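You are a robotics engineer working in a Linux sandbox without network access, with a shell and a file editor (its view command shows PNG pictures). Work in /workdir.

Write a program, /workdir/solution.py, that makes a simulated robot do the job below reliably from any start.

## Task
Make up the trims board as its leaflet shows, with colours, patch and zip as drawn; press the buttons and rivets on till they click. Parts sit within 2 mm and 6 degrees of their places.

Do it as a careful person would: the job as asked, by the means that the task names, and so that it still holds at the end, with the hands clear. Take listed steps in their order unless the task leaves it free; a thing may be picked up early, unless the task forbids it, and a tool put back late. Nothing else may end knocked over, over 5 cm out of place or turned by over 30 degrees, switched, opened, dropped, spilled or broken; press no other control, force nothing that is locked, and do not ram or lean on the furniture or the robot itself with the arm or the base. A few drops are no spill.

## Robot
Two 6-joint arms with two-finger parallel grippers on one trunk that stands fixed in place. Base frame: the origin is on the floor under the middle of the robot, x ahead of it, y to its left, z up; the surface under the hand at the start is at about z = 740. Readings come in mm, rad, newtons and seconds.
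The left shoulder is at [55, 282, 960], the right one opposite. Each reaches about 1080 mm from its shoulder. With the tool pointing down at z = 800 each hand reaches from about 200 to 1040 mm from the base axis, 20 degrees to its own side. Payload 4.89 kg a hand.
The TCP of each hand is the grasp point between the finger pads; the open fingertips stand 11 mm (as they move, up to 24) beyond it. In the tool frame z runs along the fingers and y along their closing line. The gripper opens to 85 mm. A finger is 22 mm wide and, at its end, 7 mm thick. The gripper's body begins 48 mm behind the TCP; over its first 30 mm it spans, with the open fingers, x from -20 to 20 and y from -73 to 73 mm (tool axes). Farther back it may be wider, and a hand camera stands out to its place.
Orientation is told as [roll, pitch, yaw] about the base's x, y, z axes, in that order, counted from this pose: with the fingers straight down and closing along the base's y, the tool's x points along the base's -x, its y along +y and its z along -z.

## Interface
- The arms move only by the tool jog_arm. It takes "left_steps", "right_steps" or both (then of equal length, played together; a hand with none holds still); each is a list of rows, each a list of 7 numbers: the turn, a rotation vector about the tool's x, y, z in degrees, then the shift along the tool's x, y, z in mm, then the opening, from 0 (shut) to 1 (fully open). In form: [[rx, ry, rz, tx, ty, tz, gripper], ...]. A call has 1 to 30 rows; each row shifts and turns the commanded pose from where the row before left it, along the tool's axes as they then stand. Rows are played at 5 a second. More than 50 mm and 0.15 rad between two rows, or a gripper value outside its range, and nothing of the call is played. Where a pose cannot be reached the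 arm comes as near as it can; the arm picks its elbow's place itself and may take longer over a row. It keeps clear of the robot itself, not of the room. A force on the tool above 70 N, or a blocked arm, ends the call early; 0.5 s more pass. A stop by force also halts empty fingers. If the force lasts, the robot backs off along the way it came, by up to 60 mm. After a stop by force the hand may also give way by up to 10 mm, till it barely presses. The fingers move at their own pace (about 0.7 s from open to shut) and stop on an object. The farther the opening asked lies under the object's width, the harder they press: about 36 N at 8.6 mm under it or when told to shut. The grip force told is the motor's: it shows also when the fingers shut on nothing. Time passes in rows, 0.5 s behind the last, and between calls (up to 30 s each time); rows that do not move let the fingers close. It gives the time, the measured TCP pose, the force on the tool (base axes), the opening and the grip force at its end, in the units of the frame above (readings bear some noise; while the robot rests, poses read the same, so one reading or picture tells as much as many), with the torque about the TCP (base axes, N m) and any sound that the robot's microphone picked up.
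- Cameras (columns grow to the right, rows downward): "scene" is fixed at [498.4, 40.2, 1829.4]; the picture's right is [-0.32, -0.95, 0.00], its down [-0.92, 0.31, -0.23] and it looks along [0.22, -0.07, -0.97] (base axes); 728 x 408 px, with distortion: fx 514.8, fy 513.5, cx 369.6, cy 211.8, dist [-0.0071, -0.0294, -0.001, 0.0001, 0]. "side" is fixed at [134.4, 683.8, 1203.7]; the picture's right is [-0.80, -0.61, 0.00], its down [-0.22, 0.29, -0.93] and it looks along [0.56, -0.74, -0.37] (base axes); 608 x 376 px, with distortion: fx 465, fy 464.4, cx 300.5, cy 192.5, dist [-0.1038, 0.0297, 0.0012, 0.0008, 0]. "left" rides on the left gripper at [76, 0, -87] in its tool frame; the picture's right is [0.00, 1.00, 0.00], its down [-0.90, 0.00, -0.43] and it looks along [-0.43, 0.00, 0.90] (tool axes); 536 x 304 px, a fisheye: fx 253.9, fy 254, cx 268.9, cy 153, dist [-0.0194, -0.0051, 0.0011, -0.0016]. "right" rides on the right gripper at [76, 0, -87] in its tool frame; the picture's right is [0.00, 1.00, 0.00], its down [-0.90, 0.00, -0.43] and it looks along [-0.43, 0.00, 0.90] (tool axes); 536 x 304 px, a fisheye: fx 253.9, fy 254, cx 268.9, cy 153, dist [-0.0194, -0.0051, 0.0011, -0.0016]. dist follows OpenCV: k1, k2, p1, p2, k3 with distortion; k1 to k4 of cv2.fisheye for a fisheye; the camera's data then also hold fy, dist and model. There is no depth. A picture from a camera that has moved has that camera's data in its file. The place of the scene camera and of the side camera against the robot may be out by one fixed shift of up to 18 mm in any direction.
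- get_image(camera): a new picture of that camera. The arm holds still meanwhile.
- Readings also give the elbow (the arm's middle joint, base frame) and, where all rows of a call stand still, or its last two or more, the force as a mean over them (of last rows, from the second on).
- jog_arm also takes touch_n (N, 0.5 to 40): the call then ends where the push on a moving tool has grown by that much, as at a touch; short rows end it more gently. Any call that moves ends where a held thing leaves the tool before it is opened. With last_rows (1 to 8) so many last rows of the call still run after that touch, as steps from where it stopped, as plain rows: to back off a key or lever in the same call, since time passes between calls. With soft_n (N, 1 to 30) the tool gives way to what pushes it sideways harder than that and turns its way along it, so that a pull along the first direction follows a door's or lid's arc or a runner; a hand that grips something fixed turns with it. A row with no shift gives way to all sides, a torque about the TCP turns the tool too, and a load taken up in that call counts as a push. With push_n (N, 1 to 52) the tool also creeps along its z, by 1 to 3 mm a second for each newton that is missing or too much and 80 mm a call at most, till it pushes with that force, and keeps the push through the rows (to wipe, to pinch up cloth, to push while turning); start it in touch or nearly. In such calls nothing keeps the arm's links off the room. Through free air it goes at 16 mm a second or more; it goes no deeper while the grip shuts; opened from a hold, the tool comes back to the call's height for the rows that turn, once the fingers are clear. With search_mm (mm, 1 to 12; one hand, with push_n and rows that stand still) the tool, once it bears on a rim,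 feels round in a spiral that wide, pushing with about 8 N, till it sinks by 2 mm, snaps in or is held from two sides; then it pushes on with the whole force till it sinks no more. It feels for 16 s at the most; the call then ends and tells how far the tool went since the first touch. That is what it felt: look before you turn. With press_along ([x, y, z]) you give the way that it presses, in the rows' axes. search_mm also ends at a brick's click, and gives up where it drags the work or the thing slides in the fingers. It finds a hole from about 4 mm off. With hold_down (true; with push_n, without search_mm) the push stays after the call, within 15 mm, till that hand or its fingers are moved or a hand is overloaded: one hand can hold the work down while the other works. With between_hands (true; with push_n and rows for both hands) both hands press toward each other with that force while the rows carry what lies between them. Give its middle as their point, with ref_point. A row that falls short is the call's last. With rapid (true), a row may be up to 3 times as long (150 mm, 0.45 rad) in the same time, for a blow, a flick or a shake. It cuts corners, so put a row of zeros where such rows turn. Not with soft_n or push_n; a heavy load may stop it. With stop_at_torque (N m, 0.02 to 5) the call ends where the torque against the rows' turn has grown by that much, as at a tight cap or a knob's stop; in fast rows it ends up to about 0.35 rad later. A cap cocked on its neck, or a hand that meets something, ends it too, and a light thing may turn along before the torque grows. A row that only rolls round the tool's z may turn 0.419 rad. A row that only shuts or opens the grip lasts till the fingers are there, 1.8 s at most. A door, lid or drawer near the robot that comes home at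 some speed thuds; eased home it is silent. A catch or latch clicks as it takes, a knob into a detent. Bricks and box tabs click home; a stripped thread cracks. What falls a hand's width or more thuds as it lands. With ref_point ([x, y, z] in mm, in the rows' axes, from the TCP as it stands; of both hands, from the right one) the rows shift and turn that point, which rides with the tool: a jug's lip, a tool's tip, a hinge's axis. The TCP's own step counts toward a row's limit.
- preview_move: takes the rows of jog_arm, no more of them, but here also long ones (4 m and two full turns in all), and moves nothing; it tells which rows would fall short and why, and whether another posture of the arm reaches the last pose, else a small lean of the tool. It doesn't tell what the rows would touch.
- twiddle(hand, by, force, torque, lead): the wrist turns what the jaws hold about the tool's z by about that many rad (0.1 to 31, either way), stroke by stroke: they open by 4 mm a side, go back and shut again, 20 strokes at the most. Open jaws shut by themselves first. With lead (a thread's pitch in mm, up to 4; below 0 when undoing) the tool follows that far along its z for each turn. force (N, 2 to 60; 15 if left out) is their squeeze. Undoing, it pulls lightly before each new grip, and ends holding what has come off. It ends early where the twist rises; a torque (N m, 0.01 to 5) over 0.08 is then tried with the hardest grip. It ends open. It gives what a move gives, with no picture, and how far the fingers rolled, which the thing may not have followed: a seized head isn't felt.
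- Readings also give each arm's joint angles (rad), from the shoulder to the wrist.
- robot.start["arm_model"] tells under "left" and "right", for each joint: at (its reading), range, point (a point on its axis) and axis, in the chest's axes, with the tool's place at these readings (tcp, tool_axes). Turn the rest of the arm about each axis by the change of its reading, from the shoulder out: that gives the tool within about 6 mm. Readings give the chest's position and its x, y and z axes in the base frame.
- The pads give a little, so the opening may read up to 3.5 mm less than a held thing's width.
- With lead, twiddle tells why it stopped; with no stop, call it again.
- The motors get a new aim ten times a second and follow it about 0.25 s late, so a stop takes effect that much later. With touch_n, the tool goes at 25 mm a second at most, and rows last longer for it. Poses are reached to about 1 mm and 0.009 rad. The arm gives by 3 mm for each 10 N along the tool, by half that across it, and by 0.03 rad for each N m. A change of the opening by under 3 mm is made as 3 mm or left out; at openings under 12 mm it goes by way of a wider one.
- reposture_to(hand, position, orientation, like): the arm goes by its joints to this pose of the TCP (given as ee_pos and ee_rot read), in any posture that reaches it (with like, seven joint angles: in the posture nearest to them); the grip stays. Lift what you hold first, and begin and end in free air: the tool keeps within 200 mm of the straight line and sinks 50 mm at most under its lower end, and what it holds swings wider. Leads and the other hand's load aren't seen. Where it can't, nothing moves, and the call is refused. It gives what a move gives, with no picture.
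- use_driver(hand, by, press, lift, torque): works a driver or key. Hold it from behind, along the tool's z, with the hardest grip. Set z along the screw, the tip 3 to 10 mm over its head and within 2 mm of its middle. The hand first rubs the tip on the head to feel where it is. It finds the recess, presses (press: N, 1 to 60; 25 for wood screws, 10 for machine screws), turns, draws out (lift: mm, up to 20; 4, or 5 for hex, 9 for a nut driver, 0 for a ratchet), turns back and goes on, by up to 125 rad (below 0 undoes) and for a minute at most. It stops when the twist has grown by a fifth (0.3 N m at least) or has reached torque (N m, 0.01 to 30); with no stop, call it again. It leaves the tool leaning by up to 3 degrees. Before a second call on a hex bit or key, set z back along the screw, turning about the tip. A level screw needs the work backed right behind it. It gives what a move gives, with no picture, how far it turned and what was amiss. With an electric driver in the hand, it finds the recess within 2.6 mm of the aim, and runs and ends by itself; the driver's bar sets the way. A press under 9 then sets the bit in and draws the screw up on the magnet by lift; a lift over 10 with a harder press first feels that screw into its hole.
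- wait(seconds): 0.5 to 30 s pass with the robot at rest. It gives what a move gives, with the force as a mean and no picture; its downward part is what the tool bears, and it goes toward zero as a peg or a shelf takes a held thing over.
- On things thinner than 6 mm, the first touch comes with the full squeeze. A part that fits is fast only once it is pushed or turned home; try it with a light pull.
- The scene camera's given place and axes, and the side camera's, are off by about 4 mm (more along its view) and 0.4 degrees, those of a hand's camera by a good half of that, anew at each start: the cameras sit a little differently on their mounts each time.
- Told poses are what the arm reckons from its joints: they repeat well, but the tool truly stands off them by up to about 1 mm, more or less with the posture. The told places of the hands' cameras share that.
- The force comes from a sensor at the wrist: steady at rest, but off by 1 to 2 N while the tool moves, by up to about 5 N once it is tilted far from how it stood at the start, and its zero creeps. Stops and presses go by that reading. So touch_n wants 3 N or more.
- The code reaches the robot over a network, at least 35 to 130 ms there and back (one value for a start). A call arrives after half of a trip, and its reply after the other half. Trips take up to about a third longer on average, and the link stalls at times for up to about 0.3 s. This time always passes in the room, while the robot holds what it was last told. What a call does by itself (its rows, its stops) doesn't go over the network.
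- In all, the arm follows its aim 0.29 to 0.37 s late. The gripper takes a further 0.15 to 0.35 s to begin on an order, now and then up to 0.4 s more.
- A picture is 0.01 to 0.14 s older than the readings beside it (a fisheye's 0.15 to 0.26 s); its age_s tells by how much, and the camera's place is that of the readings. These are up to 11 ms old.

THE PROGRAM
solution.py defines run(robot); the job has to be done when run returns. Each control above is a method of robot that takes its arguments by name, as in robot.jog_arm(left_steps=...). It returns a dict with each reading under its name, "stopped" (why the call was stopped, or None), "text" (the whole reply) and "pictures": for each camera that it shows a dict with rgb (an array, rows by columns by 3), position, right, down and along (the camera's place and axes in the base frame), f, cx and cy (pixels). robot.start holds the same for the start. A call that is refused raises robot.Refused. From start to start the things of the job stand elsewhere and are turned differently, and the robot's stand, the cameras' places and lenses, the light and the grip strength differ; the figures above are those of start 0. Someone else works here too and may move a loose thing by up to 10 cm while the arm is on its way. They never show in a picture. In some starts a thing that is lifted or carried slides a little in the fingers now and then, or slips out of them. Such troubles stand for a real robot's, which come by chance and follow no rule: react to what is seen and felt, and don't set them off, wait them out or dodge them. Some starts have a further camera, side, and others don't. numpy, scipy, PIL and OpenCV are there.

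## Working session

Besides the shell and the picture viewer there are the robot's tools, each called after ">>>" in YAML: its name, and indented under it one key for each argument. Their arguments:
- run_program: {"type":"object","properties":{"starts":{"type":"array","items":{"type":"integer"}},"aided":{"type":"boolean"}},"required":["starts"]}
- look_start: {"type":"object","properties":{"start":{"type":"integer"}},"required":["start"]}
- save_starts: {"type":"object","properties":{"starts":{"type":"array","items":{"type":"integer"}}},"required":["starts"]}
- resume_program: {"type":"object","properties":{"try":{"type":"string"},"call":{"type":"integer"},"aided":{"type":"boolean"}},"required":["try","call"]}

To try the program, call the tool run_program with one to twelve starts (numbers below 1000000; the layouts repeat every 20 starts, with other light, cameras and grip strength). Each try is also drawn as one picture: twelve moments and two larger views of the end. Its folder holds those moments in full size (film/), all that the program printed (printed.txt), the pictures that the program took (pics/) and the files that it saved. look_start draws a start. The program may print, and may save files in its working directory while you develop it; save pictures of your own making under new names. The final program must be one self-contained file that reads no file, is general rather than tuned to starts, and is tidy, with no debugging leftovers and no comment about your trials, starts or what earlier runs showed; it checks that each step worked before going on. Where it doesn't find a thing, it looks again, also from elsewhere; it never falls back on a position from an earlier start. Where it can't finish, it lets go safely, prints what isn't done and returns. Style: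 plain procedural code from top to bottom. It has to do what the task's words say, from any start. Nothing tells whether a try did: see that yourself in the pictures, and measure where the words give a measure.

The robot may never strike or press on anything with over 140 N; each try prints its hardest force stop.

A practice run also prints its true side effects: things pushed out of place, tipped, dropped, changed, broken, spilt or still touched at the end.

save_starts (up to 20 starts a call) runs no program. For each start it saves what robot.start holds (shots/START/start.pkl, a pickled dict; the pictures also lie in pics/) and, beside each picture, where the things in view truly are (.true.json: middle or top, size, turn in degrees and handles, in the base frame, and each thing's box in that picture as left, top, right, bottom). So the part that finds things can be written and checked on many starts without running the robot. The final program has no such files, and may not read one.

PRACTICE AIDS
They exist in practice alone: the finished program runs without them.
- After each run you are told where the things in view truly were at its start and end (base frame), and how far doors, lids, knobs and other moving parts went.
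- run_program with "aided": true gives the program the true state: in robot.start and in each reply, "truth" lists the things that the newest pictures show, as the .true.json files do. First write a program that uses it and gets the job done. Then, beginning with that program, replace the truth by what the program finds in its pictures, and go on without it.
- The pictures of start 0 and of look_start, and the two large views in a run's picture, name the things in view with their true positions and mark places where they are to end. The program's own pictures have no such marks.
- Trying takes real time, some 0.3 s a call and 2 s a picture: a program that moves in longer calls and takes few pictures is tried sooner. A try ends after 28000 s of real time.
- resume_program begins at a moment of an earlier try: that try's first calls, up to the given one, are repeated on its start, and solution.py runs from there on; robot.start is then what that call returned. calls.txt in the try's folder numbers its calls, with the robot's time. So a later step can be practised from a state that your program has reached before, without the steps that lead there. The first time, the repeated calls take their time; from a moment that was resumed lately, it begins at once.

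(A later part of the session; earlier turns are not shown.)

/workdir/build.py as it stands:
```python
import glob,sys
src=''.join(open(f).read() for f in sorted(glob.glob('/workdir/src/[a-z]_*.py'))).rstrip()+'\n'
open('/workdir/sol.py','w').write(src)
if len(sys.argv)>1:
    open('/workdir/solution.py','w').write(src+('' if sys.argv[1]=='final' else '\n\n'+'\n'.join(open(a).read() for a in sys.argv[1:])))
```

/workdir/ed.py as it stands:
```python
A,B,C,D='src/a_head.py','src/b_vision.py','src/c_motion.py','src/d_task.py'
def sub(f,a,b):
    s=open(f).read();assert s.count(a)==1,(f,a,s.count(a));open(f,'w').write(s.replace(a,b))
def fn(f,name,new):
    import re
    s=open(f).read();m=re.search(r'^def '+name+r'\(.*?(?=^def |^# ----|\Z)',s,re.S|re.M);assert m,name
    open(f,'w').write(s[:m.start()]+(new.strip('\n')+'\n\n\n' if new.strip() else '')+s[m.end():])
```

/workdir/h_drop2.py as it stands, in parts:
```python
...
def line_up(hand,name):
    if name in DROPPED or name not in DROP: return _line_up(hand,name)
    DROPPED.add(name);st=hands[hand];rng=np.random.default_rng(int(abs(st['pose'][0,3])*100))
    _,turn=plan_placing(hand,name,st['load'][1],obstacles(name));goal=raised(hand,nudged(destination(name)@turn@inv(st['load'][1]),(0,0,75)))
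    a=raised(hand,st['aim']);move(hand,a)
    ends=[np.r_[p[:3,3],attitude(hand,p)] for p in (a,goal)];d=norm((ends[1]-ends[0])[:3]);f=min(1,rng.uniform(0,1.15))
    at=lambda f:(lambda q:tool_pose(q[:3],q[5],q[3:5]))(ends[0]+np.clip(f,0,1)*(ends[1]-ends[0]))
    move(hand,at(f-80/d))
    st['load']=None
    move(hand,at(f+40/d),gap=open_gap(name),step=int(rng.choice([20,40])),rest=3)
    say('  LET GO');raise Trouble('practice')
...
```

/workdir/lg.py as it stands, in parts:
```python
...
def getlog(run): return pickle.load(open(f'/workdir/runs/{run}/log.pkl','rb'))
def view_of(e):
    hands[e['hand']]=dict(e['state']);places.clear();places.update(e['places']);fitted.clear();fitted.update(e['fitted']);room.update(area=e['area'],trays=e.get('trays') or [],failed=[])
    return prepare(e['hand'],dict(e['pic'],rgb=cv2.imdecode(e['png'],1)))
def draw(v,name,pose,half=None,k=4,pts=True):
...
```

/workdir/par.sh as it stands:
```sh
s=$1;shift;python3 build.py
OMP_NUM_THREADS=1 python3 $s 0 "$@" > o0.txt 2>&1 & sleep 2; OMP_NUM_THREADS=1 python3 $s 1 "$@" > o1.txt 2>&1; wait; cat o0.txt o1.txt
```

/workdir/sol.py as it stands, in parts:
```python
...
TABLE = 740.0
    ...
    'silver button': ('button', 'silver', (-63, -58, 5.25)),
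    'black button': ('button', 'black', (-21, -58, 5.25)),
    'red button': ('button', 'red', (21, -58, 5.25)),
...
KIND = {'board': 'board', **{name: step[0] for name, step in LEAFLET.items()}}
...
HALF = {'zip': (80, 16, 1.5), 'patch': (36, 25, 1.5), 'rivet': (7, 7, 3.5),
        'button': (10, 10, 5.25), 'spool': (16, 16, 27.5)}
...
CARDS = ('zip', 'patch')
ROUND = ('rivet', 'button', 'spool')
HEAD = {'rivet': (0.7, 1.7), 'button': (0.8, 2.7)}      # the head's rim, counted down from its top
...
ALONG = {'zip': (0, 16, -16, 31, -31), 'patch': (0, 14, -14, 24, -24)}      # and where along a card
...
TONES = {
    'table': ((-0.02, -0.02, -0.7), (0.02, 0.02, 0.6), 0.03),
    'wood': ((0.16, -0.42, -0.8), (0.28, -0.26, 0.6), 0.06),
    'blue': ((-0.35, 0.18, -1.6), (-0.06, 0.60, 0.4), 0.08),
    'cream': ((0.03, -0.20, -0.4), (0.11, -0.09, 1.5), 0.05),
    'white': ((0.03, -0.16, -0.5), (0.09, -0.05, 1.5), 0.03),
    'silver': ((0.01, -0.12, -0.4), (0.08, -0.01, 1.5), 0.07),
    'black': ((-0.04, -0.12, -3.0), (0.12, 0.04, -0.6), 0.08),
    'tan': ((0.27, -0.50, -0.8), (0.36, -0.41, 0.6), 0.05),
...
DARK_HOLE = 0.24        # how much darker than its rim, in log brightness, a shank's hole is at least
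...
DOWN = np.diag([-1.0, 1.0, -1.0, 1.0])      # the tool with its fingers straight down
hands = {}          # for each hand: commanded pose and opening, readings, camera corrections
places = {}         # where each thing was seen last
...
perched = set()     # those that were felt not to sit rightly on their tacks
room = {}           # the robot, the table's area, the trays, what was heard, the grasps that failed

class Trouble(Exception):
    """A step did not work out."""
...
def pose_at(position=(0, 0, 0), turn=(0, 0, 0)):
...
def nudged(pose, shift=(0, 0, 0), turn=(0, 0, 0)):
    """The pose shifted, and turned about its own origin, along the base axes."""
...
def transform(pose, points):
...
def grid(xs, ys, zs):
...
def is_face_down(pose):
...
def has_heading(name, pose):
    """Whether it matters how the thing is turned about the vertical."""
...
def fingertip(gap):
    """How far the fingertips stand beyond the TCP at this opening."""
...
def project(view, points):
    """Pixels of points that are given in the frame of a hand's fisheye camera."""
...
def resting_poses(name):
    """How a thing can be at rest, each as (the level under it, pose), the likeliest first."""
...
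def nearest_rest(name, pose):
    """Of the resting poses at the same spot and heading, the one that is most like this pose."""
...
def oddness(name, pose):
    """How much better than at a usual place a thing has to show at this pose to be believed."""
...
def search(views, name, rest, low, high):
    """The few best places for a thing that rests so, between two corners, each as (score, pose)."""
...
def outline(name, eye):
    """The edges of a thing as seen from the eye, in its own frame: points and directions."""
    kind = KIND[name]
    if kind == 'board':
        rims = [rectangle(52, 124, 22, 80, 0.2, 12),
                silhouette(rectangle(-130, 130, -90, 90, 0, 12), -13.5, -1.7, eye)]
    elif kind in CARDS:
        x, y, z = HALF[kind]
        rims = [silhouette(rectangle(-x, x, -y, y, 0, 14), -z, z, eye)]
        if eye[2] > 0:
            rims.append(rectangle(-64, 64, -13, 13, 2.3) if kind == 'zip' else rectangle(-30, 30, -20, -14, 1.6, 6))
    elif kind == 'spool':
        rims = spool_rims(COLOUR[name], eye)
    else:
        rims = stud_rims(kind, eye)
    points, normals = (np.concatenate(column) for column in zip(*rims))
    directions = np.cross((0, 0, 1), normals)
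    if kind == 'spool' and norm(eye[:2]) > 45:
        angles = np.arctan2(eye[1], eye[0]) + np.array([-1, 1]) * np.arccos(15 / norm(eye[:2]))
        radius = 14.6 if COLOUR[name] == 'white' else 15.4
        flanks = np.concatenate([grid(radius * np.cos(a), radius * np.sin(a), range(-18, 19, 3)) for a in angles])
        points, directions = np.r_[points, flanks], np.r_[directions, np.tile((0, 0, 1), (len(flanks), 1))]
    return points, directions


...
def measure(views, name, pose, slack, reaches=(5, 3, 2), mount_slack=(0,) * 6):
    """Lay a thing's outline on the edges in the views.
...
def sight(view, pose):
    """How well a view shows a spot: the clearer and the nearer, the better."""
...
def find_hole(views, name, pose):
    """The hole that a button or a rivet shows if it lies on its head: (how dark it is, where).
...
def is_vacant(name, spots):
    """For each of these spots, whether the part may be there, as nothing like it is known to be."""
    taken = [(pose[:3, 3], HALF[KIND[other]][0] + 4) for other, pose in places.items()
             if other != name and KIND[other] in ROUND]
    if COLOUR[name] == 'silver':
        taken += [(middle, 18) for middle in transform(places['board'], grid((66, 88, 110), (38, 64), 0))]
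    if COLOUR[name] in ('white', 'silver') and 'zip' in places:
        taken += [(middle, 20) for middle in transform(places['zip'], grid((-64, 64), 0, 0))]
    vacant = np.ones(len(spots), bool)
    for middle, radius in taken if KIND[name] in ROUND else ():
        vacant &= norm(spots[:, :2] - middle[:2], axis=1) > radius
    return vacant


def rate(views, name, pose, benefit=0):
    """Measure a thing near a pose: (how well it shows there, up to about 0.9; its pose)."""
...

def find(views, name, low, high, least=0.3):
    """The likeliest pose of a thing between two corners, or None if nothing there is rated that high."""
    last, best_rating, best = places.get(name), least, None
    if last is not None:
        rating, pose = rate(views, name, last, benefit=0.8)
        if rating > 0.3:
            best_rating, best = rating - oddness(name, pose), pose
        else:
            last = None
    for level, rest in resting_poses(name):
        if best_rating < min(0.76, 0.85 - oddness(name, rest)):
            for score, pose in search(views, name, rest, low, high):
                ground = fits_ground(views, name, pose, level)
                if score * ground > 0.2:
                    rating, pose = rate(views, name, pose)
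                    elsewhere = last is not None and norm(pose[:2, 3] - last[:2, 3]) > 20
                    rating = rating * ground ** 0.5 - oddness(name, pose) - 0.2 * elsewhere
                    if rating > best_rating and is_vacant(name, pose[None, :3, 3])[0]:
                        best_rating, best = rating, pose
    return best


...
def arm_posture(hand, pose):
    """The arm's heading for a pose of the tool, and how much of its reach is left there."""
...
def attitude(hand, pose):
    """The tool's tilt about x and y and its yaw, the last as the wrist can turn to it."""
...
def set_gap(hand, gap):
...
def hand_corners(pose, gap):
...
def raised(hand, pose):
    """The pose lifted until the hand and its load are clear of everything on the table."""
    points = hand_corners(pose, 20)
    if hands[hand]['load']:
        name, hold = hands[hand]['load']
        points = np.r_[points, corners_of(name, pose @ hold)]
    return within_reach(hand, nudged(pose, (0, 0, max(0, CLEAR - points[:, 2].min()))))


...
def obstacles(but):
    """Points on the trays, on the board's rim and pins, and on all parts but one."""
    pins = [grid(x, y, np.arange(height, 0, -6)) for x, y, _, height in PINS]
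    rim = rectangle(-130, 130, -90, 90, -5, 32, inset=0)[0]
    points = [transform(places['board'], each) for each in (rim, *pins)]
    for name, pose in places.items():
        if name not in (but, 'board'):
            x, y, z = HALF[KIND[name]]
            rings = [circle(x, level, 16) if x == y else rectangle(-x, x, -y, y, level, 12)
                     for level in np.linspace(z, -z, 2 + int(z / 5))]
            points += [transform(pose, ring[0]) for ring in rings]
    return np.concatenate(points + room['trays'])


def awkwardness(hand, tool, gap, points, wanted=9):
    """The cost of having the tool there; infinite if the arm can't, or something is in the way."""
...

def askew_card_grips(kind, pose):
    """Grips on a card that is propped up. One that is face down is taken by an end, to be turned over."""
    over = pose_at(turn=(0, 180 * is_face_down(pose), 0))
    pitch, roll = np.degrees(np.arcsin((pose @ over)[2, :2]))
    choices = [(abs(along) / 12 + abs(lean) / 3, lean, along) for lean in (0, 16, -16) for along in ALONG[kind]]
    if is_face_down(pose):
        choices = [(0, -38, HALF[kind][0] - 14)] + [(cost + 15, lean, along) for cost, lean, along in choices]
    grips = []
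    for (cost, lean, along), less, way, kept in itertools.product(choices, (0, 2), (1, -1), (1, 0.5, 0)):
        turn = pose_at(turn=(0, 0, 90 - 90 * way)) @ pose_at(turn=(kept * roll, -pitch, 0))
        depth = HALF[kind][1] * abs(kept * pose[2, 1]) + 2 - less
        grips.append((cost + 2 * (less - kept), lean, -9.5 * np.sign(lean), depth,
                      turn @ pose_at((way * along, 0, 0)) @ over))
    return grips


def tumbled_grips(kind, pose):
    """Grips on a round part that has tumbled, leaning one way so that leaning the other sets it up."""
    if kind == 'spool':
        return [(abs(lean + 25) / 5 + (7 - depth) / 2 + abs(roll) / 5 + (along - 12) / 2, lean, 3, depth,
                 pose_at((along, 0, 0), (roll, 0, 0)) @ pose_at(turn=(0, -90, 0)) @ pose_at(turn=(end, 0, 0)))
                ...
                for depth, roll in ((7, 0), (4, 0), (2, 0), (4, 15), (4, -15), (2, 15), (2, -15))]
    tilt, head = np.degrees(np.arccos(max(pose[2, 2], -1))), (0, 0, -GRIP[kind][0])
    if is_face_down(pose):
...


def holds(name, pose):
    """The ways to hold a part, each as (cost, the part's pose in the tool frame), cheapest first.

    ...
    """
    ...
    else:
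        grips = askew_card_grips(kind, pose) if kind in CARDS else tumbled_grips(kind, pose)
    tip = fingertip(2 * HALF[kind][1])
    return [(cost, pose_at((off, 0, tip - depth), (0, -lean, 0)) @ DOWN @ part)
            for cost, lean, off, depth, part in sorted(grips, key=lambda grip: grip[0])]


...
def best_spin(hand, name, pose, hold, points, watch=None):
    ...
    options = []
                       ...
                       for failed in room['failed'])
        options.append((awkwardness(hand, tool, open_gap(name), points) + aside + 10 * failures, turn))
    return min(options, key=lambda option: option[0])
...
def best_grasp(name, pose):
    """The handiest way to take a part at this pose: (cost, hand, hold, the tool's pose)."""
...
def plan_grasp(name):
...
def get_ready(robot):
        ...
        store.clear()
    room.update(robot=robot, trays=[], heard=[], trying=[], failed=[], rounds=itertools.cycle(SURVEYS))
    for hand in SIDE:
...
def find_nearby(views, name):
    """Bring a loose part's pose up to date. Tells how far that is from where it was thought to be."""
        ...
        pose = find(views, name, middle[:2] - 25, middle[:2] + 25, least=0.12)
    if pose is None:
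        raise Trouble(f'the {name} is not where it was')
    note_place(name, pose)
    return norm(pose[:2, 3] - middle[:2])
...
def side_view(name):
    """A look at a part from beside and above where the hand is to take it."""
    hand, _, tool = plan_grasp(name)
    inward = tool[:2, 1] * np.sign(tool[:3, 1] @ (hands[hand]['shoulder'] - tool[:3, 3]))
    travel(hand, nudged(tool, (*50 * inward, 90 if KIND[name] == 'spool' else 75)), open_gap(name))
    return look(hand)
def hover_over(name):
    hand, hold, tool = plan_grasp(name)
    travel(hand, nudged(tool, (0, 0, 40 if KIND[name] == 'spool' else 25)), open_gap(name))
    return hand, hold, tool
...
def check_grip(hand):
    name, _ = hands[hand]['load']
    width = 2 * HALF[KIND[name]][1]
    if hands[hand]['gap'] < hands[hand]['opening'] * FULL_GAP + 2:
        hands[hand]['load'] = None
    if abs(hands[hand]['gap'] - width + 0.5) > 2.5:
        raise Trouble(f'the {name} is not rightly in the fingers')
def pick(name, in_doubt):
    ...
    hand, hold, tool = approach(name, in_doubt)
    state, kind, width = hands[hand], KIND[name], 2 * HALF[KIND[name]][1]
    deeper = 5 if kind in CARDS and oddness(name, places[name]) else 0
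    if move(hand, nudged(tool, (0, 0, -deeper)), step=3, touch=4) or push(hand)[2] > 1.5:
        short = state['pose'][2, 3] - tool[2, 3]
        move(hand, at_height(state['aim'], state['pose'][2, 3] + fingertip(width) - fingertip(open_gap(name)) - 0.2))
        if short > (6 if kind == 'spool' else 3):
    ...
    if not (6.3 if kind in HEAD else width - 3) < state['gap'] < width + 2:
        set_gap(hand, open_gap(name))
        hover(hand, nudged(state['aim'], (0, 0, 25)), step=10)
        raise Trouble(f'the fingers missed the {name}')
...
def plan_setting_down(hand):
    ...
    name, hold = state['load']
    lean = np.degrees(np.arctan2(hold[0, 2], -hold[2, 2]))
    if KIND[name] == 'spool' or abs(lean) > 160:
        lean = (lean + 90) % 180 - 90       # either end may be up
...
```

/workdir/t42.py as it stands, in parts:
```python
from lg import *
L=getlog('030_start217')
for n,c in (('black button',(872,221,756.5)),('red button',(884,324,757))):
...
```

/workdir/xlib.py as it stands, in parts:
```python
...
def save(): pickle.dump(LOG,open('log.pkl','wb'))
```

```bash
cd /workdir && cat > e47.py <<'E'
from ed import *
fn(B,'settle','''
def best_fit(views, name, tries, best):
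    """The best of some measurements, each tried as (doubt, start, slack, reaches): (pose, share)."""
    for doubt, start, slack, reaches in tries:
        if best[1] < 0.92:
            found, share, _ = measure(views, name, start, slack, reaches)
            if share - doubt > best[1] and (KIND[name] in CARDS or found[2, 3] > start[2, 3] - 2):
                best = found, share - doubt
    return best


def settle(views, name, pose):
    """Measure a resting thing in the best views: (pose, share). It may lie propped on something."""
    kind, (darkness, hole) = KIND[name], find_hole(views, name, pose)
    if darkness > DARK_HOLE and not has_heading(name, pose):
        pose = pose_at(hole - (0, 0, HALF[kind][2]), (0, 180, 0))
    elif darkness < DARK_HOLE / 2 and is_face_down(pose):
        pose = nearest_rest(name, pose_at(pose[:3, 3] - (0, 0, HALF[kind][2])))
    rest = nearest_rest(name, pose)
    views = sorted(views, key=lambda view: -sight(view, pose))[:3]
    yaw, tilt = 8 * has_heading(name, pose), 8 * (kind in CARDS)
    level = 3, 3, 0, 0, 0, yaw
    propped = (4, 4, 4, tilt, tilt, yaw) if len(views) > 1 else level
    tries = [(0, rest, level, (3, 2)), (0, rest, level, (7, 4, 2))]
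    if kind in ROUND and yaw:
        turns = range(30, 360, 30) if kind in HEAD else (-15, 15)
        tries += [(0, nudged(rest, turn=(0, 0, turn)), level, (6, 4, 2)) for turn in turns]
    elif kind in (*CARDS, *HEAD):
        tries.append((0.1, pose, propped, (8, 6, 4, 2)))
    best = best_fit(views, name, tries, (pose, 0.0))
    if kind in HEAD and yaw:
        starts = [pose] + [best[0] @ pose_at(turn=(0, -more, 0)) for more in (12, 24, 36)]
        best = best_fit(views, name, [(0.1, start, propped, (6, 4, 2)) for start in starts], best)
    return best
''')
E
python3 e47.py; python3 t42.py
```

```text
bla range(192, 196) 0:s0.29 r0.27 t0 e8.5 | 0:s0.30 r0.26 t0 e3.3 | 180:s0.25 r0.25 t180 e3.8 | 49:s0.19 r0.28 t85 e2.4
     -> (array([1011.76,   24.63,  753.25]), '1.00 0.46') 7s
bla range(196, 200) 0:s0.31 r0.29 t0 e9.3 | 0:s0.33 r0.29 t0 e6.9 | 180:s0.30 r0.23 t180 e4.2 | 49:s0.24 r0.23 t49 e3.0
     -> (array([1016.57,   22.33,  745.25]), '1.00 0.54') 6s
bla range(207, 215) 0:s0.37 r0.28 t0 e8.2 | 0:s0.42 r0.35 t0 e3.7 | 180:s0.28 r0.22 t180 e4.2 | 49:s0.26 r0.48 t61 e2.0
     -> (array([606.89, 481.37, 761.25]), '1.00 0.49') 11s
bla range(158, 161) 0:s0.44 r0.18 t0 e6.5 | 0:s0.46 r0.29 t180 e4.5 | 180:s0.45 r0.18 t180 e6.4 | 49:s0.57 r0.75 t61 e1.2
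red range(192, 196) 0:s0.71 r0.58 t0 e6.0 | 0:s0.80 r0.50 t0 e5.0 | 180:s0.74 r0.49 t180 e4.7 | 49:s0.89 r0.65 t49 e3.9
     -> (array([880.3 , 322.09, 761.25]), '1.00 0.56') 3s
red range(196, 200) 0:s0.72 r0.50 t0 e5.2 | 0:s0.78 r0.48 t0 e6.1 | 180:s0.60 r0.47 t180 e5.7 | 49:s0.76 r0.73 t73 e1.8
     -> (array([882.28, 321.57, 761.25]), '1.00 0.48') 3s
red range(207, 215) 0:s0.65 r0.34 t0 e5.4 | 0:s0.79 r0.43 t0 e5.5 | 180:s0.57 r0.33 t180 e6.8 | 49:s0.79 r0.77 t61 e1.4
     -> (array([883.17, 324.11, 758.12]), '0.48 0.78') 5s
red range(158, 161) 0:s0.70 r0.28 t0 e5.3 | 0:s0.79 r0.38 t0 e5.9 | 180:s0.69 r0.30 t0 e5.0 | 49:s0.89 r0.66 t73 e1.8
```

```bash
cd /workdir && cat > t41.py <<'E'
from lg import *
L=getlog('030_start217')
n='black button'
ims=[]
for c,g in (((1014,23,749),range(192,200)),((607,481,761),range(207,218))):
  k=0
  for i in g:
    e=L[i];v=view_of(e);p=pose_at(c)
    if sight(v,p)>0 and k<5:
        k+=1;im=draw(v,n,p,half=40,k=3,pts=True);im=(255*(im/255)**.7).astype(np.uint8);cv2.putText(im,str(i),(3,14),0,.5,(255,255,0));ims.append(im)
from PIL import Image
while len(ims)%5: ims.append(ims[0]*0)
Image.fromarray(np.vstack([np.hstack(ims[k:k+5]) for k in range(0,len(ims),5)])).save('v/a.png')
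print(room['area'])
for i in (192,209,158,160):
    v=view_of(L[i]);u=project(v,transform(inv(v['camera']),(872,221,756))).round().astype(int);t=v['tones'][u[1]-12:u[1]+13,u[0]-12:u[0]+13].reshape(-1,3);t=t[t[:,2]<-.6]
    print(i,len(t),np.percentile(t,(10,50,90),axis=0).T.round(2).tolist())
E
rm -f v/a.png; python3 t41.py
```

```text
[[ 534. -450.]
 [1014.  490.]]
192 60 [[0.09, 0.18, 0.26], [-0.41, -0.23, -0.07], [-1.23, -0.94, -0.68]]
209 145 [[0.06, 0.15, 0.23], [-0.31, -0.17, -0.03], [-1.11, -0.88, -0.68]]
158 246 [[0.04, 0.13, 0.21], [-0.28, -0.12, -0.01], [-1.24, -0.9, -0.65]]
160 176 [[0.05, 0.15, 0.24], [-0.34, -0.16, -0.02], [-1.21, -0.88, -0.66]]
```

View /workdir/v/a.png

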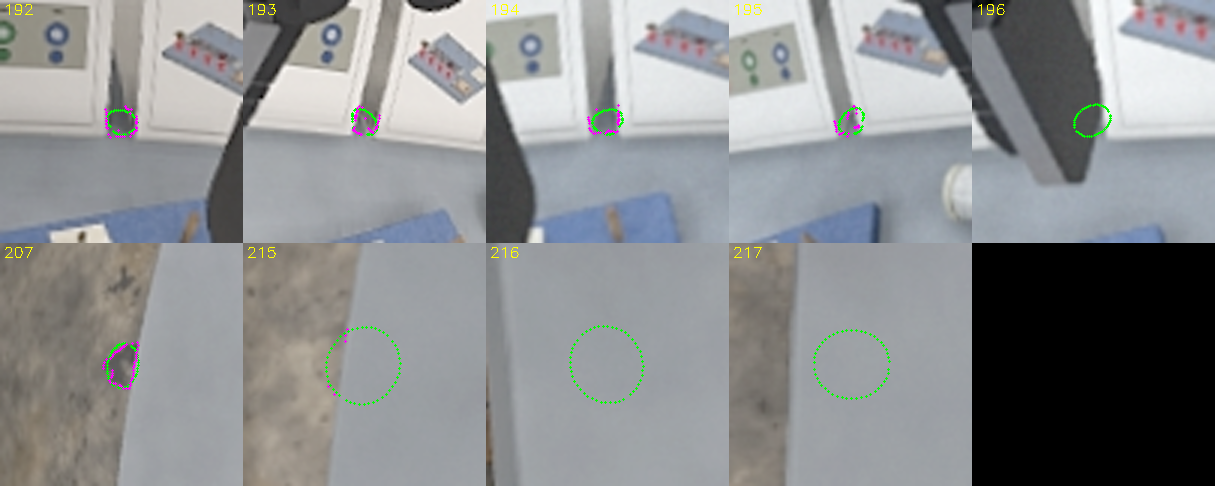

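```bash
cd /workdir && ls runs/*/log.pkl | wc -l; ls runs/*/log.pkl | sed 's/runs\///;s/_start.*//' | uniq -c | tr '\n' ' '; cat > t43.py <<'E'
from lg import *
# first survey of each logged run: rating of the black button, and of the best other spot, for two colour ranges
runs=sorted(glob.glob('runs/02[0-9]_*/log.pkl')+glob.glob('runs/03*/log.pkl'))
seen=set();R=[]
for r in runs[::-1]:
    s=r.split('start')[1]
    if s not in seen: seen.add(s);R.append(r.split('/')[1])
n='black button'
for run in R[int(sys.argv[1])::2]:
    L=getlog(run);g=[i for i,e in enumerate(L) if e['stack'][-1:]==['survey']][:4]
    try: p0=L[g[-1]+1]['places'][n]
    except Exception: continue
    o=[]
    for rng in (((-0.04, -0.12, -3.0), (0.12, 0.04, -0.6), 0.08),((-0.04, -0.24, -3.0), (0.2, 0.04, -0.7), 0.08)):
        TONES['black']=rng;V=[view_of(L[i]) for i in g];room['absent']=[]
        p=find(V,n,*room['area']);r=rate(V,n,p)[0] if p is not None else 0
        e=norm(p[:3,3]-p0[:3,3]) if p is not None else -1
        places['red button']=p0
        c=[rate(V,n,q)[0] for lv,rest in resting_poses(n)[:3] for s,q in search(V,n,rest,*room['area']) if s>.2]
        o.append('r%.2f e%.0f other %.2f'%(r,e,max(c,default=0)))
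    print(run,' | '.join(o),flush=True)
E
timeout 570 bash par.sh t43.py
```

```text
104
      1 002       1 003       1 005       1 006       1 007       9 008      11 009       2 010       6 011       3 012       4 013       2 014       4 015       4 016       2 017       3 018       3 019       3 020       3 022      10 023      10 024       3 027       6 028       6 029       5 030 030_start217 r0.84 e0 other 0.34 | r0.84 e0 other 0.23
030_start207 r0.74 e0 other 0.67 | r0.80 e0 other 0.36
030_start201 r0.77 e0 other 0.68 | r0.81 e0 other 0.72
028_start214 r0.72 e0 other 0.36 | r0.81 e0 other 0.72
028_start208 r0.67 e0 other 0.60 | r0.78 e0 other 0.69
028_start203 r0.70 e0 other 0.63 | r0.74 e0 other 0.67
027_start117 r0.85 e0 other 0.35 | r0.86 e0 other 0.76
027_start101 r0.77 e0 other 0.68 | r0.80 e0 other 0.71
024_start59 r0.72 e0 other 0.25 | r0.80 e0 other 0.30
024_start57 r0.74 e0 other 0.35 | r0.78 e0 other 0.32
024_start55 r0.75 e0 other 0.25 | r0.81 e0 other 0.65
024_start53 r0.61 e0 other 0.28 | r0.69 e0 other 0.62
024_start51 r0.76 e0 other 0.39 | r0.81 e0 other 0.73
023_start49 r0.74 e0 other 0.65 | r0.80 e0 other 0.69
023_start47 r0.67 e0 other 0.33 | r0.70 e0 other 0.68
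023_start45 r0.72 e0 other 0.39 | r0.76 e0 other 0.66
023_start43 r0.65 e0 other 0.27 | r0.79 e0 other 0.72
023_start40 r0.83 e0 other 0.41 | r0.83 e0 other 0.30
022_start16 r0.63 e0 other 0.44 | r0.69 e0 other 0.59
020_start5 r0.63 e0 other 0.37 | r0.69 e0 other 0.63
020_start11 r0.83 e0 other 0.37 | r0.85 e0 other 0.35
030_start209 r0.82 e0 other 0.31 | r0.82 e0 other 0.72
030_start202 r0.63 e0 other 0.41 | r0.70 e0 other 0.31
029_start213 r0.68 e0 other 0.25 | r0.79 e0 other 0.71
028_start211 r0.68 e0 other 0.23 | r0.78 e0 other 0.36
028_start205 r0.73 e0 other 0.65 | r0.81 e0 other 0.68
028_start200 r0.72 e0 other 0.28 | r0.80 e0 other 0.29
027_start114 r0.72 e0 other 0.64 | r0.80 e0 other 0.70
024_start61 r0.75 e0 other 0.69 | r0.79 e0 other 0.72
024_start58 r0.81 e0 other 0.33 | r0.81 e0 other 0.73
024_start56 r0.78 e0 other 0.37 | r0.84 e0 other 0.37
024_start54 r0.70 e0 other 0.32 | r0.74 e0 other 0.36
024_start52 r0.83 e0 other 0.40 | r0.83 e0 other 0.40
023_start50 r0.75 e0 other 0.32 | r0.76 e0 other 0.69
023_start48 r0.74 e0 other 0.67 | r0.80 e0 other 0.71
023_start46 r0.60 e0 other 0.54 | r0.69 e0 other 0.42
023_start44 r0.77 e0 other 0.68 | r0.81 e0 other 0.71
023_start42 r0.81 e0 other 0.35 | r0.81 e0 other 0.73
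022_start7 r0.64 e0 other 0.28 | r0.80 e0 other 0.72
022_start1 r0.73 e0 other 0.60 | r0.79 e0 other 0.65
020_start2 r0.69 e0 other 0.28 | r0.76 e0 other 0.68
```

```bash
cd /workdir && sed -i 's/c=\[rate(V,n,q)\[0\] for lv,rest in resting_poses(n)\[:3\] for s,q in search(V,n,rest,\*room\[.area.\]) if s>.2\]/c=[rate(V,n,q) for lv,rest in resting_poses(n)[:3] for s,q in search(V,n,rest,*room["area"]) if s>.2];c=[a for a,b in c if norm(b[:2,3]-p0[:2,3])>20]/' t43.py && timeout 570 bash par.sh t43.py > /dev/null; cat o0.txt o1.txt | awk '{print $5,$10}' | sort -k2 -n | tail -12 | tr '\n' ';'
```

```text
0.33 0.32;0.35 0.32;0.39 0.32;0.39 0.33;0.35 0.34;0.34 0.36;0.36 0.36;0.40 0.36;0.37 0.37;0.40 0.40;0.39 0.41;0.44 0.44;
```

```bash
cd /workdir && cat > e48.py <<'E'
from ed import *
sub(A,"'black': ((-0.04, -0.12, -3.0), (0.12, 0.04, -0.6), 0.08),","'black': ((-0.04, -0.24, -3.0), (0.20, 0.04, -0.7), 0.08),")
sub(A,"# the robot, the table's area, the trays, what was heard, the grasps that failed","# the robot, the table's area, the trays, sounds, failed grasps, false sightings")
sub(B,"""                    elsewhere = last is not None and norm(pose[:2, 3] - last[:2, 3]) > 20
                    rating = rating * ground ** 0.5 - oddness(name, pose) - 0.2 * elsewhere
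""","""                    rating = rating * ground ** 0.5 - oddness(name, pose) - 0.2 * is_unexpected(name, pose, last)
""")
sub(B,"""def find(views, name,""",'''def is_unexpected(name, pose, last):
    """Whether the pose is away from where the thing still shows, or where a close look did not show it."""
    if last is not None:
        return norm(pose[:2, 3] - last[:2, 3]) > 20
    return name not in places and any(other == name and norm(pose[:2, 3] - spot) < 30 for other, spot in room['absent'])


def find(views, name,''')
sub(B,"    vacant = np.ones(len(spots), bool)\n","    vacant = spots[:, 0] < room['area'][1, 0] - 5\n")
sub(D,"""    if pose is None:
        raise Trouble(f'the {name} is not where it was')""","""    if pose is None:
        room['absent'].append((name, middle[:2]))
        raise Trouble(f'the {name} is not where it was')""")
sub(D,"failed=[], rounds=","failed=[], absent=[], rounds=")
sub('lg.py',"failed=[])","failed=[],absent=[])")
E
python3 e48.py; python3 t42.py | grep -A1 ^bla; for s in 209 201; do bash rep.sh 030 | awk -v s="start$s" '/^---/{p=index($0,s)} p' | cut -c1-150 | grep -v "^.*gap 59" | head -48 | grep "patch\|---"; done; grep "new place" runs/030_start209/dev.txt | tail -22;  grep "new place" runs/030_start201/dev.txt | tail -3
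```

```text
bla range(192, 196) 0:s0.47 r0.34 t0 e8.3 | 0:s0.56 r0.46 t0 e3.9 | 180:s0.49 r0.36 t180 e3.8 | 49:s0.62 r0.71 t61 e2.5
     -> (array([870.47, 220.43, 758.13]), '0.48 0.71') 6s
bla range(196, 200) 0:s0.48 r0.37 t0 e9.4 | 0:s0.51 r0.40 t0 e4.7 | 180:s0.53 r0.39 t180 e7.0 | 49:s0.64 r0.53 t49 e2.7
     -> (array([872.43, 223.09, 754.9 ]), '0.66 0.72') 6s
bla range(207, 215) 0:s0.49 r0.34 t0 e9.5 | 0:s0.70 r0.45 t0 e3.6 | 180:s0.51 r0.29 t180 e4.2 | 49:s0.69 r0.76 t61 e2.0
     -> (array([870.41, 220.87, 757.65]), '0.48 0.76') 10s
bla range(158, 161) 0:s0.58 r0.21 t0 e6.1 | 0:s0.65 r0.33 t180 e4.5 | 180:s0.58 r0.20 t180 e6.7 | 49:s0.73 r0.76 t61 e1.2
red range(192, 196) 0:s0.71 r0.58 t0 e6.0 | 0:s0.80 r0.50 t0 e5.0 | 180:s0.74 r0.49 t180 e4.7 | 49:s0.89 r0.65 t49 e3.9
--- runs/030_start209
 226.9 TROUBLE move the left hand lost its part pic 31 <patch>
 334.8 gap 43.0 tip z 756.0 F [0.6 0.5 5.5] <patch>
 338.7 TROUBLE pick the fingers missed the patch pic 46 <patch>
 432.6 gap 45.5 tip z 755.7 F [-1.5 -0.6 6.5] <patch>
 436.4 TROUBLE pick the fingers missed the patch pic 57 <patch>
 530.4 gap 45.5 tip z 752.9 F [-2.3 0.2 -0.1] <patch>
 531.8 gap 58.8 tip z 754.2 F [-0.2 -1. -1.3] <patch>
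 533.7 TROUBLE pick the fingers missed the patch pic 68 <patch>
 538.5 new place trims board [698.0, -138.0, 761.0] -96.0 0 <patch>
 542.8 board True [ 4.4 -0.7] -1.19 sh 0.96 <patch>
 567.1 survey pic 79 ['patch off 5'] <patch>
 627.6 gap 46.5 tip z 758.8 F [ 3.1 -0.1 8. ] <patch>
 630.0 gap 58.8 tip z 762.1 F [-0.2 -0.6 -0.4] <patch>
 631.9 TROUBLE pick the fingers missed the patch pic 83 <patch>
 686.1 TROUBLE approach no hand can take the patch where it is pic 94 <patch>
 704.4 ['slide_free', 'move'] ['stopped in row 13 (right hand): the force on the tool change'] <patch>
 709.0 SLID [670.4 -94.7 757.8] [691.2 -95.1 757.8] <patch>
 718.0 nearby moved 19.0 pic 97 true-est [-0.2 -0.1 -0.5] z 758.0 tilt 6 zz 1.00 <patch>
 734.9 gap 45.5 tip z 757.7 F [1.4 0.1 2.3] <patch>
 738.2 TROUBLE pick the fingers missed the patch pic 98 <patch>
 811.2 TROUBLE pick something is in the way at the patch pic 109 <patch>
 906.0 gap 46.9 tip z 758.7 F [-0.6 0.5 4.4] <patch>
 910.4 TROUBLE pick the fingers missed the patch pic 124 <patch>
 959.2 TROUBLE approach no hand can take the patch where it is pic 135 <patch>
 978.0 ['slide_free', 'move'] ['stopped in row 13 (right hand): the force on the tool change'] <patch>
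 982.8 SLID [670.4 -94.2 757.9] [690. -94.1 757.9] <patch>
 991.8 nearby moved 16.7 pic 138 true-est [ 0.6 0.4 -0.5] z 758.0 tilt 6 zz 1.00 <patch>
1024.4 gap 45.1 tip z 757.7 F [ 1.6 -0.9 2.5] <patch>
1027.7 TROUBLE pick the fingers missed the patch pic 139 <patch>
1085.9 TROUBLE pick something is in the way at the patch pic 150 <patch>
1164.7 gap 45.8 tip z 757.6 F [ 2.5 -0.9 1.8] <patch>
1166.5 gap 58.8 tip z 757.8 F [-0.3 -0.3 0. ] <patch>
1168.4 TROUBLE pick the fingers missed the patch pic 165 <patch>
1224.8 gap 45.5 tip z 757.2 F [ 2.1 -0.2 3.1] <patch>
1228.2 TROUBLE pick the fingers missed the patch pic 176 <patch>
1228.2 TROUBLE fit the patch could not be put on pic 176 <patch>
1232.9 RESULT ['patch 127.9 dz 3.0 tilt 6', 'first rivet 362.6 dz -2.0 tilt 0', 'second rivet 414.4 dz -2.0 tilt 0', 'gold button 204.8 dz 2.0 tilt 0'
1232.9 END cpu 377 pics 177 ['black button', 'first rivet', 'gold button', 'green spool', 'patch', 'red button', 'second rivet', 'silver button', 'whi
--- runs/030_start201
 305.5 LET GO <patch>
 344.9 survey pic 46 ['gold button off 5'] <patch>
 413.8 gap 49.9 tip z 741.4 F [-0.9 0.4 4.1] <patch>
 425.1 TROUBLE move the left hand lost its part pic 50 <patch>
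 454.6 survey pic 57 ['second rivet off 3'] <patch>
  89.3    new place sample spool [642.0, -322.0, 755.0] 82.0 90
  89.3    new place zip card [716.0, -300.0, 760.0] -85.0 1
 194.0    new place zip card [694.0, -97.0, 758.0] -95.0 0
 234.8    new place waist patch [670.0, -95.0, 760.0] -95.0 11
 441.2    new place waist patch [667.0, -95.0, 760.0] -94.0 11
 538.5    new place trims board [698.0, -138.0, 761.0] -96.0 0
 538.5    new place zip card [699.0, -98.0, 758.0] -96.0 0
 713.8    new place waist patch [672.0, -95.0, 758.0] -95.0 6
1737.7    new place sample spool [884.0, -380.0, 775.0] 123.0 0
1817.5    new place sample spool [860.0, -229.0, 781.0] 75.0 0
1839.5    new place sample spool [996.0, -449.0, 755.0] 2.0 90
```

```bash
cd /workdir && cat > t41.py <<'E'
from lg import *
L=getlog('030_start209')
n='patch'
ims=[]
for i in (44,45,46,95,97,98):
    e=L[i];v=view_of(e);p=L[i+1]['places'].get(n,places[n])
    im=draw(v,n,p,half=100,k=2,pts=False);im=(255*(im/255)**.7).astype(np.uint8);cv2.putText(im,str(i),(3,14),0,.5,(255,255,0));ims.append(im)
from PIL import Image
Image.fromarray(np.vstack([np.hstack(ims[k:k+3]) for k in range(0,len(ims),3)])).save('v/a.png')
E
rm -f v/a.png; python3 t41.py
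```

```text
(no output)
```

View /workdir/v/a.png

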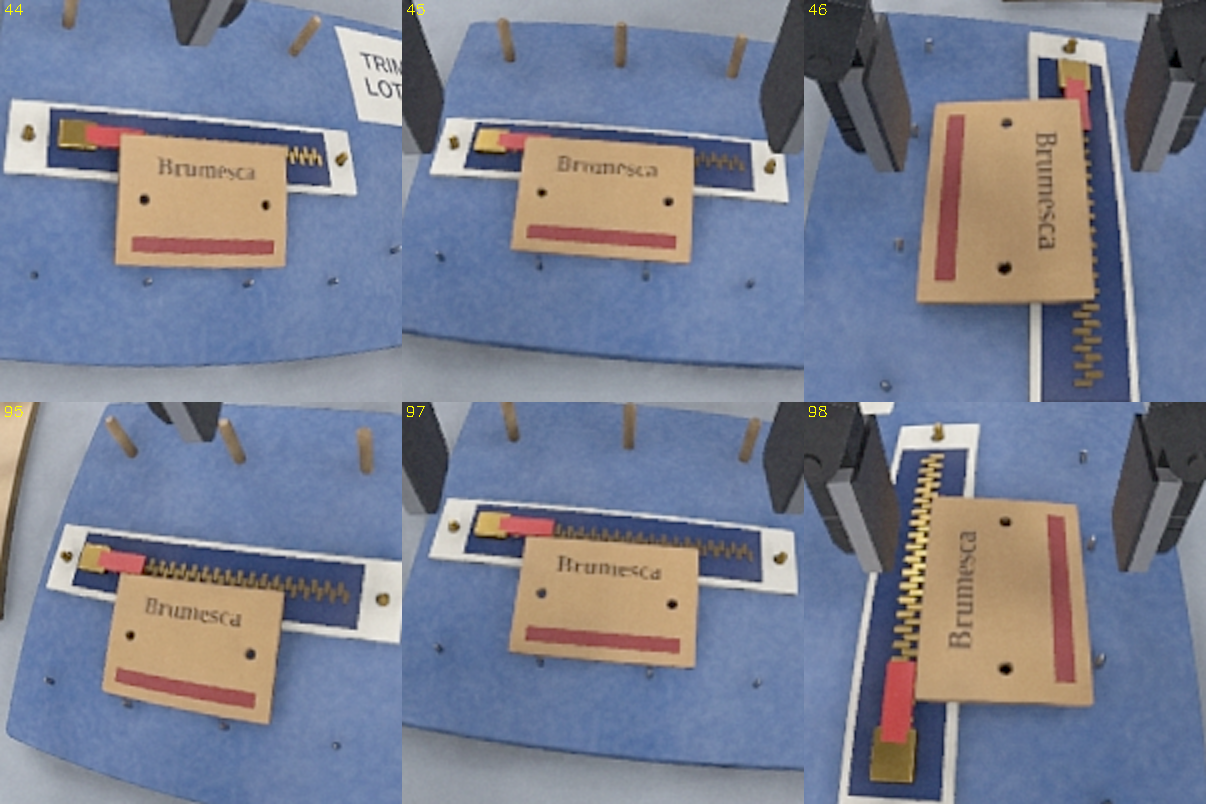

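```bash
cd /workdir && cat > e49.py <<'E'
from ed import *
fn(C,'askew_card_grips','''
def askew_card_grips(kind, pose, by_ends):
    """Grips on a card that is propped up. One that is face down is taken off its middle, to be turned over."""
    over = pose_at(turn=(0, 0, 90 * by_ends)) @ pose_at(turn=(0, 180 * is_face_down(pose), 0))
    slope, (length, width) = (pose @ inv(over))[2, :2], np.roll(HALF[kind][:2], by_ends)
    pitch, roll = np.degrees(np.arcsin(slope))
    choices = [(abs(along) / 12 + abs(lean) / 3, lean, along) for lean in (0, 16, -16) for along in ALONG[kind]]
    if is_face_down(pose):
        choices = [(0, -38, length - 14)] + [(cost + 15, lean, along) for cost, lean, along in choices]
    grips = []
    for (cost, lean, along), less, way, kept in itertools.product(choices, (0, 2), (1, -1), (1, 0.5, 0)):
        turn = pose_at(turn=(0, 0, 90 - 90 * way)) @ pose_at(turn=(kept * roll, -pitch, 0))
        depth = width * abs(kept * slope[1]) + 2 - less
        grips.append((cost + 2 * (less - kept) + 5 * by_ends, lean, -9.5 * np.sign(lean), depth,
                      turn @ pose_at((way * along, 0, 0)) @ over))
    return grips
''')
sub(C,'''    else:
        grips = askew_card_grips(kind, pose) if kind in CARDS else tumbled_grips(kind, pose)
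    tip = fingertip(2 * HALF[kind][1])
    return [(cost, pose_at((off, 0, tip - depth), (0, -lean, 0)) @ DOWN @ part)
''','''    elif kind in CARDS:
        grips = askew_card_grips(kind, pose, 0) + (askew_card_grips(kind, pose, 1) if kind == 'patch' else [])
    else:
        grips = tumbled_grips(kind, pose)
    return [(cost, pose_at((off, 0, fingertip(grip_width(name, part)) - depth), (0, -lean, 0)) @ DOWN @ part)
''')
fn(C,'open_gap','''
def grip_width(name, hold):
    return 2 * HALF[KIND[name]][np.argmax(abs(hold[1, :2]))]


def open_gap(name, hold):
    return grip_width(name, hold) + (12 if KIND[name] in HEAD else 9)
''')
sub(C,"awkwardness(hand, tool, open_gap(name), points)","awkwardness(hand, tool, open_gap(name, hold), points)")
sub(C,'''            points += [transform(pose, ring[0]) for ring in rings]
''','''            points += [transform(pose, ring[0]) for ring in rings]
            if name in CARDS:
                points.append(transform(pose, grid(np.arange(16 - x, x - 15, 8), 0, 4 if name == 'zip' else z)))
''')
sub(D,"    hand, _, tool = plan_grasp(name)\n","    hand, hold, tool = plan_grasp(name)\n")
sub(D,'''    name, _ = hands[hand]['load']
    width = 2 * HALF[KIND[name]][1]
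''','''    name, hold = hands[hand]['load']
''')
sub(D,"abs(hands[hand]['gap'] - width + 0.5)","abs(hands[hand]['gap'] - grip_width(name, hold) + 0.5)")
sub(D,"    state, kind, width = hands[hand], KIND[name], 2 * HALF[KIND[name]][1]\n","    state, kind, width, wide = hands[hand], KIND[name], grip_width(name, hold), open_gap(name, hold)\n")
sub(D,"fingertip(open_gap(name))","fingertip(wide)")
sub(D,'''        set_gap(hand, open_gap(name))
        hover''','''        set_gap(hand, wide)
        hover''')
s=open(D).read().replace("open_gap(name))","open_gap(name, hold))");open(D,'w').write(s)
E
python3 e49.py; grep -n "open_gap" src/*.py h_*.py harness.py | cut -c1-170; sed -i "s/    st\['load'\]=None/    hold=st['load'][1];st['load']=None/;s/open_gap(name)/open_gap(name,hold)/" h_drop2.py; cat > t44.py <<'E'
from lg import *
L=getlog('030_start209')
for e in L[:12]: view_of(e)
for i in (46,57,98,139):
    view_of(L[i]);t0=time.time();c,h,hold,tool=best_grasp('patch',places['patch']);print(i,'%.1f'%c,h,grip_width('patch',hold),hold[:3,3],attitude(h,tool),'%.1fs'%(time.time()-t0))
L=getlog('030_start201')
for e in L[:12]: view_of(e)
n='white spool'
I=[i for i,e in enumerate(L) if e['name']==n and e['stack'][-2:]==['approach','close_views']][2::3]
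for i in I[:4]:
    V=[view_of(L[j]) for j in (i-2,i-1,i)];find_nearby(V,n);p=places[n];print(p[:3,3],p[:3,2],room['area'][1],best_grasp(n,p)[0])
pts=obstacles(n)
for c,hold in holds(n,p):
    tool=p@inv(hold);co=hand_corners(tool,41)
    print('%.1f spare %.0f yaw %.0f leaf %.1f low %.1f'%(c,arm_posture('right',nudged(tool,(0,0,40)))[1],attitude('right',tool)[2],(co[:,0]-.48*(co[:,2]-TABLE)).max()-room['area'][1,0]+6,co[:,2].min()),end='; ') if c>8 and (co[:,0]-.48*(co[:,2]-TABLE)).max()-room['area'][1,0]<0 else 0
ims=[draw(v,n,p,half=100,k=2,pts=False) for v in V]
from PIL import Image
Image.fromarray(np.hstack(ims)).save('v/a.png')
E
rm -f v/a.png; python3 t44.py
```

```text
src/c_motion.py:278:def open_gap(name, hold):
src/c_motion.py:291:        options.append((awkwardness(hand, tool, open_gap(name, hold), points) + aside + 10 * failures, turn))
src/d_task.py:181:    travel(hand, nudged(tool, (*50 * inward, 90 if KIND[name] == 'spool' else 75)), open_gap(name, hold))
src/d_task.py:187:    travel(hand, nudged(tool, (0, 0, 40 if KIND[name] == 'spool' else 25)), open_gap(name, hold))
src/d_task.py:218:    state, kind, width, wide = hands[hand], KIND[name], grip_width(name, hold), open_gap(name, hold)
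src/d_task.py:244:    set_gap(hand, open_gap(name, hold))
h_drop.py:10:    move(hand,within_reach(hand,nudged(a,d*f+20*d/norm(d))),gap=open_gap(name),step=20,rest=3)
h_drop2.py:12:    move(hand,at(f+40/d),gap=open_gap(name),step=int(rng.choice([20,40])),rest=3)
46 3.2 right 50 [ 0.    0.   18.68] [-0.74 -9.08 85.32] 0.1s
57 4.2 right 72 [-13.86  -0.01  11.45] [ 0.   -0.   -4.39] 0.1s
98 12.5 right 50 [ 0.    0.   17.68] [  0.     0.   -94.97] 0.2s
139 10.5 right 50 [ 0.    0.   17.68] [  0.     0.   -91.92] 0.2s
[ 996.14 -449.31  755.3 ] [ 0.03 -1.    0.  ] [1008.  340.] inf
[ 995.89 -449.21  755.3 ] [ 0.02 -1.    0.  ] [1008.  340.] inf
[ 990.09 -449.32  755.3 ] [ 0.04 -1.    0.  ] [1008.  340.] inf
[ 995.95 -449.18  755.3 ] [ 0.02 -1.    0.  ] [1008.  340.] inf
```

View /workdir/v/a.png

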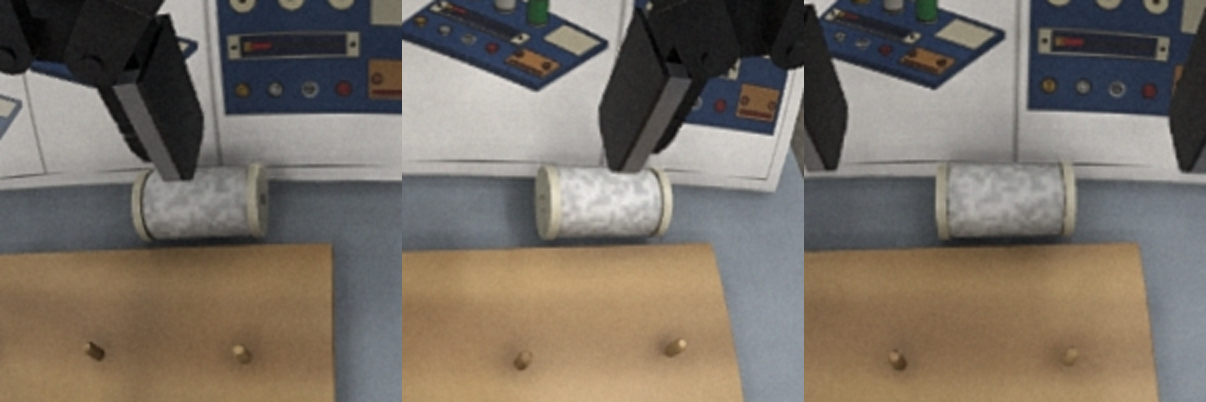

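```bash
cd /workdir && cat > e50.py <<'E'
from ed import *
sub(C,"cost + 2 * (less - kept) + 5 * by_ends,","cost + 2 * (less - kept + by_ends) + abs(roll) / 2,")
sub(C,"np.argmax(abs(hold[1, :2]))","np.argmax(abs(hold[1, :3]))")
s=open(C).read()
a=s.index("def tumbled_grips");b=s.index("    tilt, head = np.degrees")
s=s[:a]+'''def lying_spool_grips():
    """Grips that lean one way, so that leaning the other sets the spool up; failing those, by its ends."""
    lying = pose_at(turn=(0, -90, 0))
    grips = [(abs(lean + 25) / 5 + (7 - depth) / 2 + abs(roll) / 5, lean, 3, depth,
              pose_at((12, 0, 0), (roll, 0, 0)) @ lying @ pose_at(turn=(end, 0, 0)))
             for lean in (-25, -18) for end in (0, 180)
             for depth, roll in ((7, 0), (4, 0), (2, 0), (4, 15), (4, -15))]
    return grips + [(20 + abs(lean) / 6, lean, 0, 6, pose_at(turn=(0, 0, turn)) @ lying)
                    for lean in range(-24, 25, 12) for turn in (90, -90)]


def tumbled_stud_grips(kind, pose):
    """Grips on a button or a rivet, leaning one way so that leaning the other sets it up."""
'''+s[b:]
open(C,'w').write(s)
sub(C,"        grips = tumbled_grips(kind, pose)\n","        grips = lying_spool_grips() if kind == 'spool' else tumbled_stud_grips(kind, pose)\n")
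sub(D,"    lean = np.degrees(np.arctan2(hold[0, 2], -hold[2, 2]))\n","    lean = np.degrees(np.arctan2(hold[0, 2], -hold[2, 2])) if abs(hold[1, 2]) < 0.7 else 0\n")
E
python3 e50.py; sed -i '/^pts=/,$d' t44.py; echo "c,h,hold,tool=best_grasp(n,p);print(h,grip_width(n,hold),attitude(h,tool),hand_corners(tool,64)[:,2].min())" >> t44.py; python3 t44.py; python3 lint.py
```

```text
46 1.3 right 72 [-13.82  -0.    11.38] [ 0.   -0.   -4.67] 0.0s
57 1.4 right 72 [-13.86  -0.01  11.45] [ 0.   -0.   -4.39] 0.0s
98 12.5 right 50 [ 0.    0.   17.68] [  0.     0.   -94.97] 0.2s
139 10.5 right 50 [ 0.    0.   17.68] [  0.     0.   -91.92] 0.2s
[ 996.14 -449.31  755.3 ] [ 0.03 -1.    0.  ] [1008.  340.] 24.019845737760853
[ 995.89 -449.21  755.3 ] [ 0.02 -1.    0.  ] [1008.  340.] 22.060836047958425
[ 990.09 -449.32  755.3 ] [ 0.04 -1.    0.  ] [1008.  340.] 26.14418909207883
[ 995.95 -449.18  755.3 ] [ 0.02 -1.    0.  ] [1008.  340.] 22.0133127068299
right 55.0 [  0.25 -12.     1.2 ] 749.1079052103827
measure long 35
unused run
1573 lines
```

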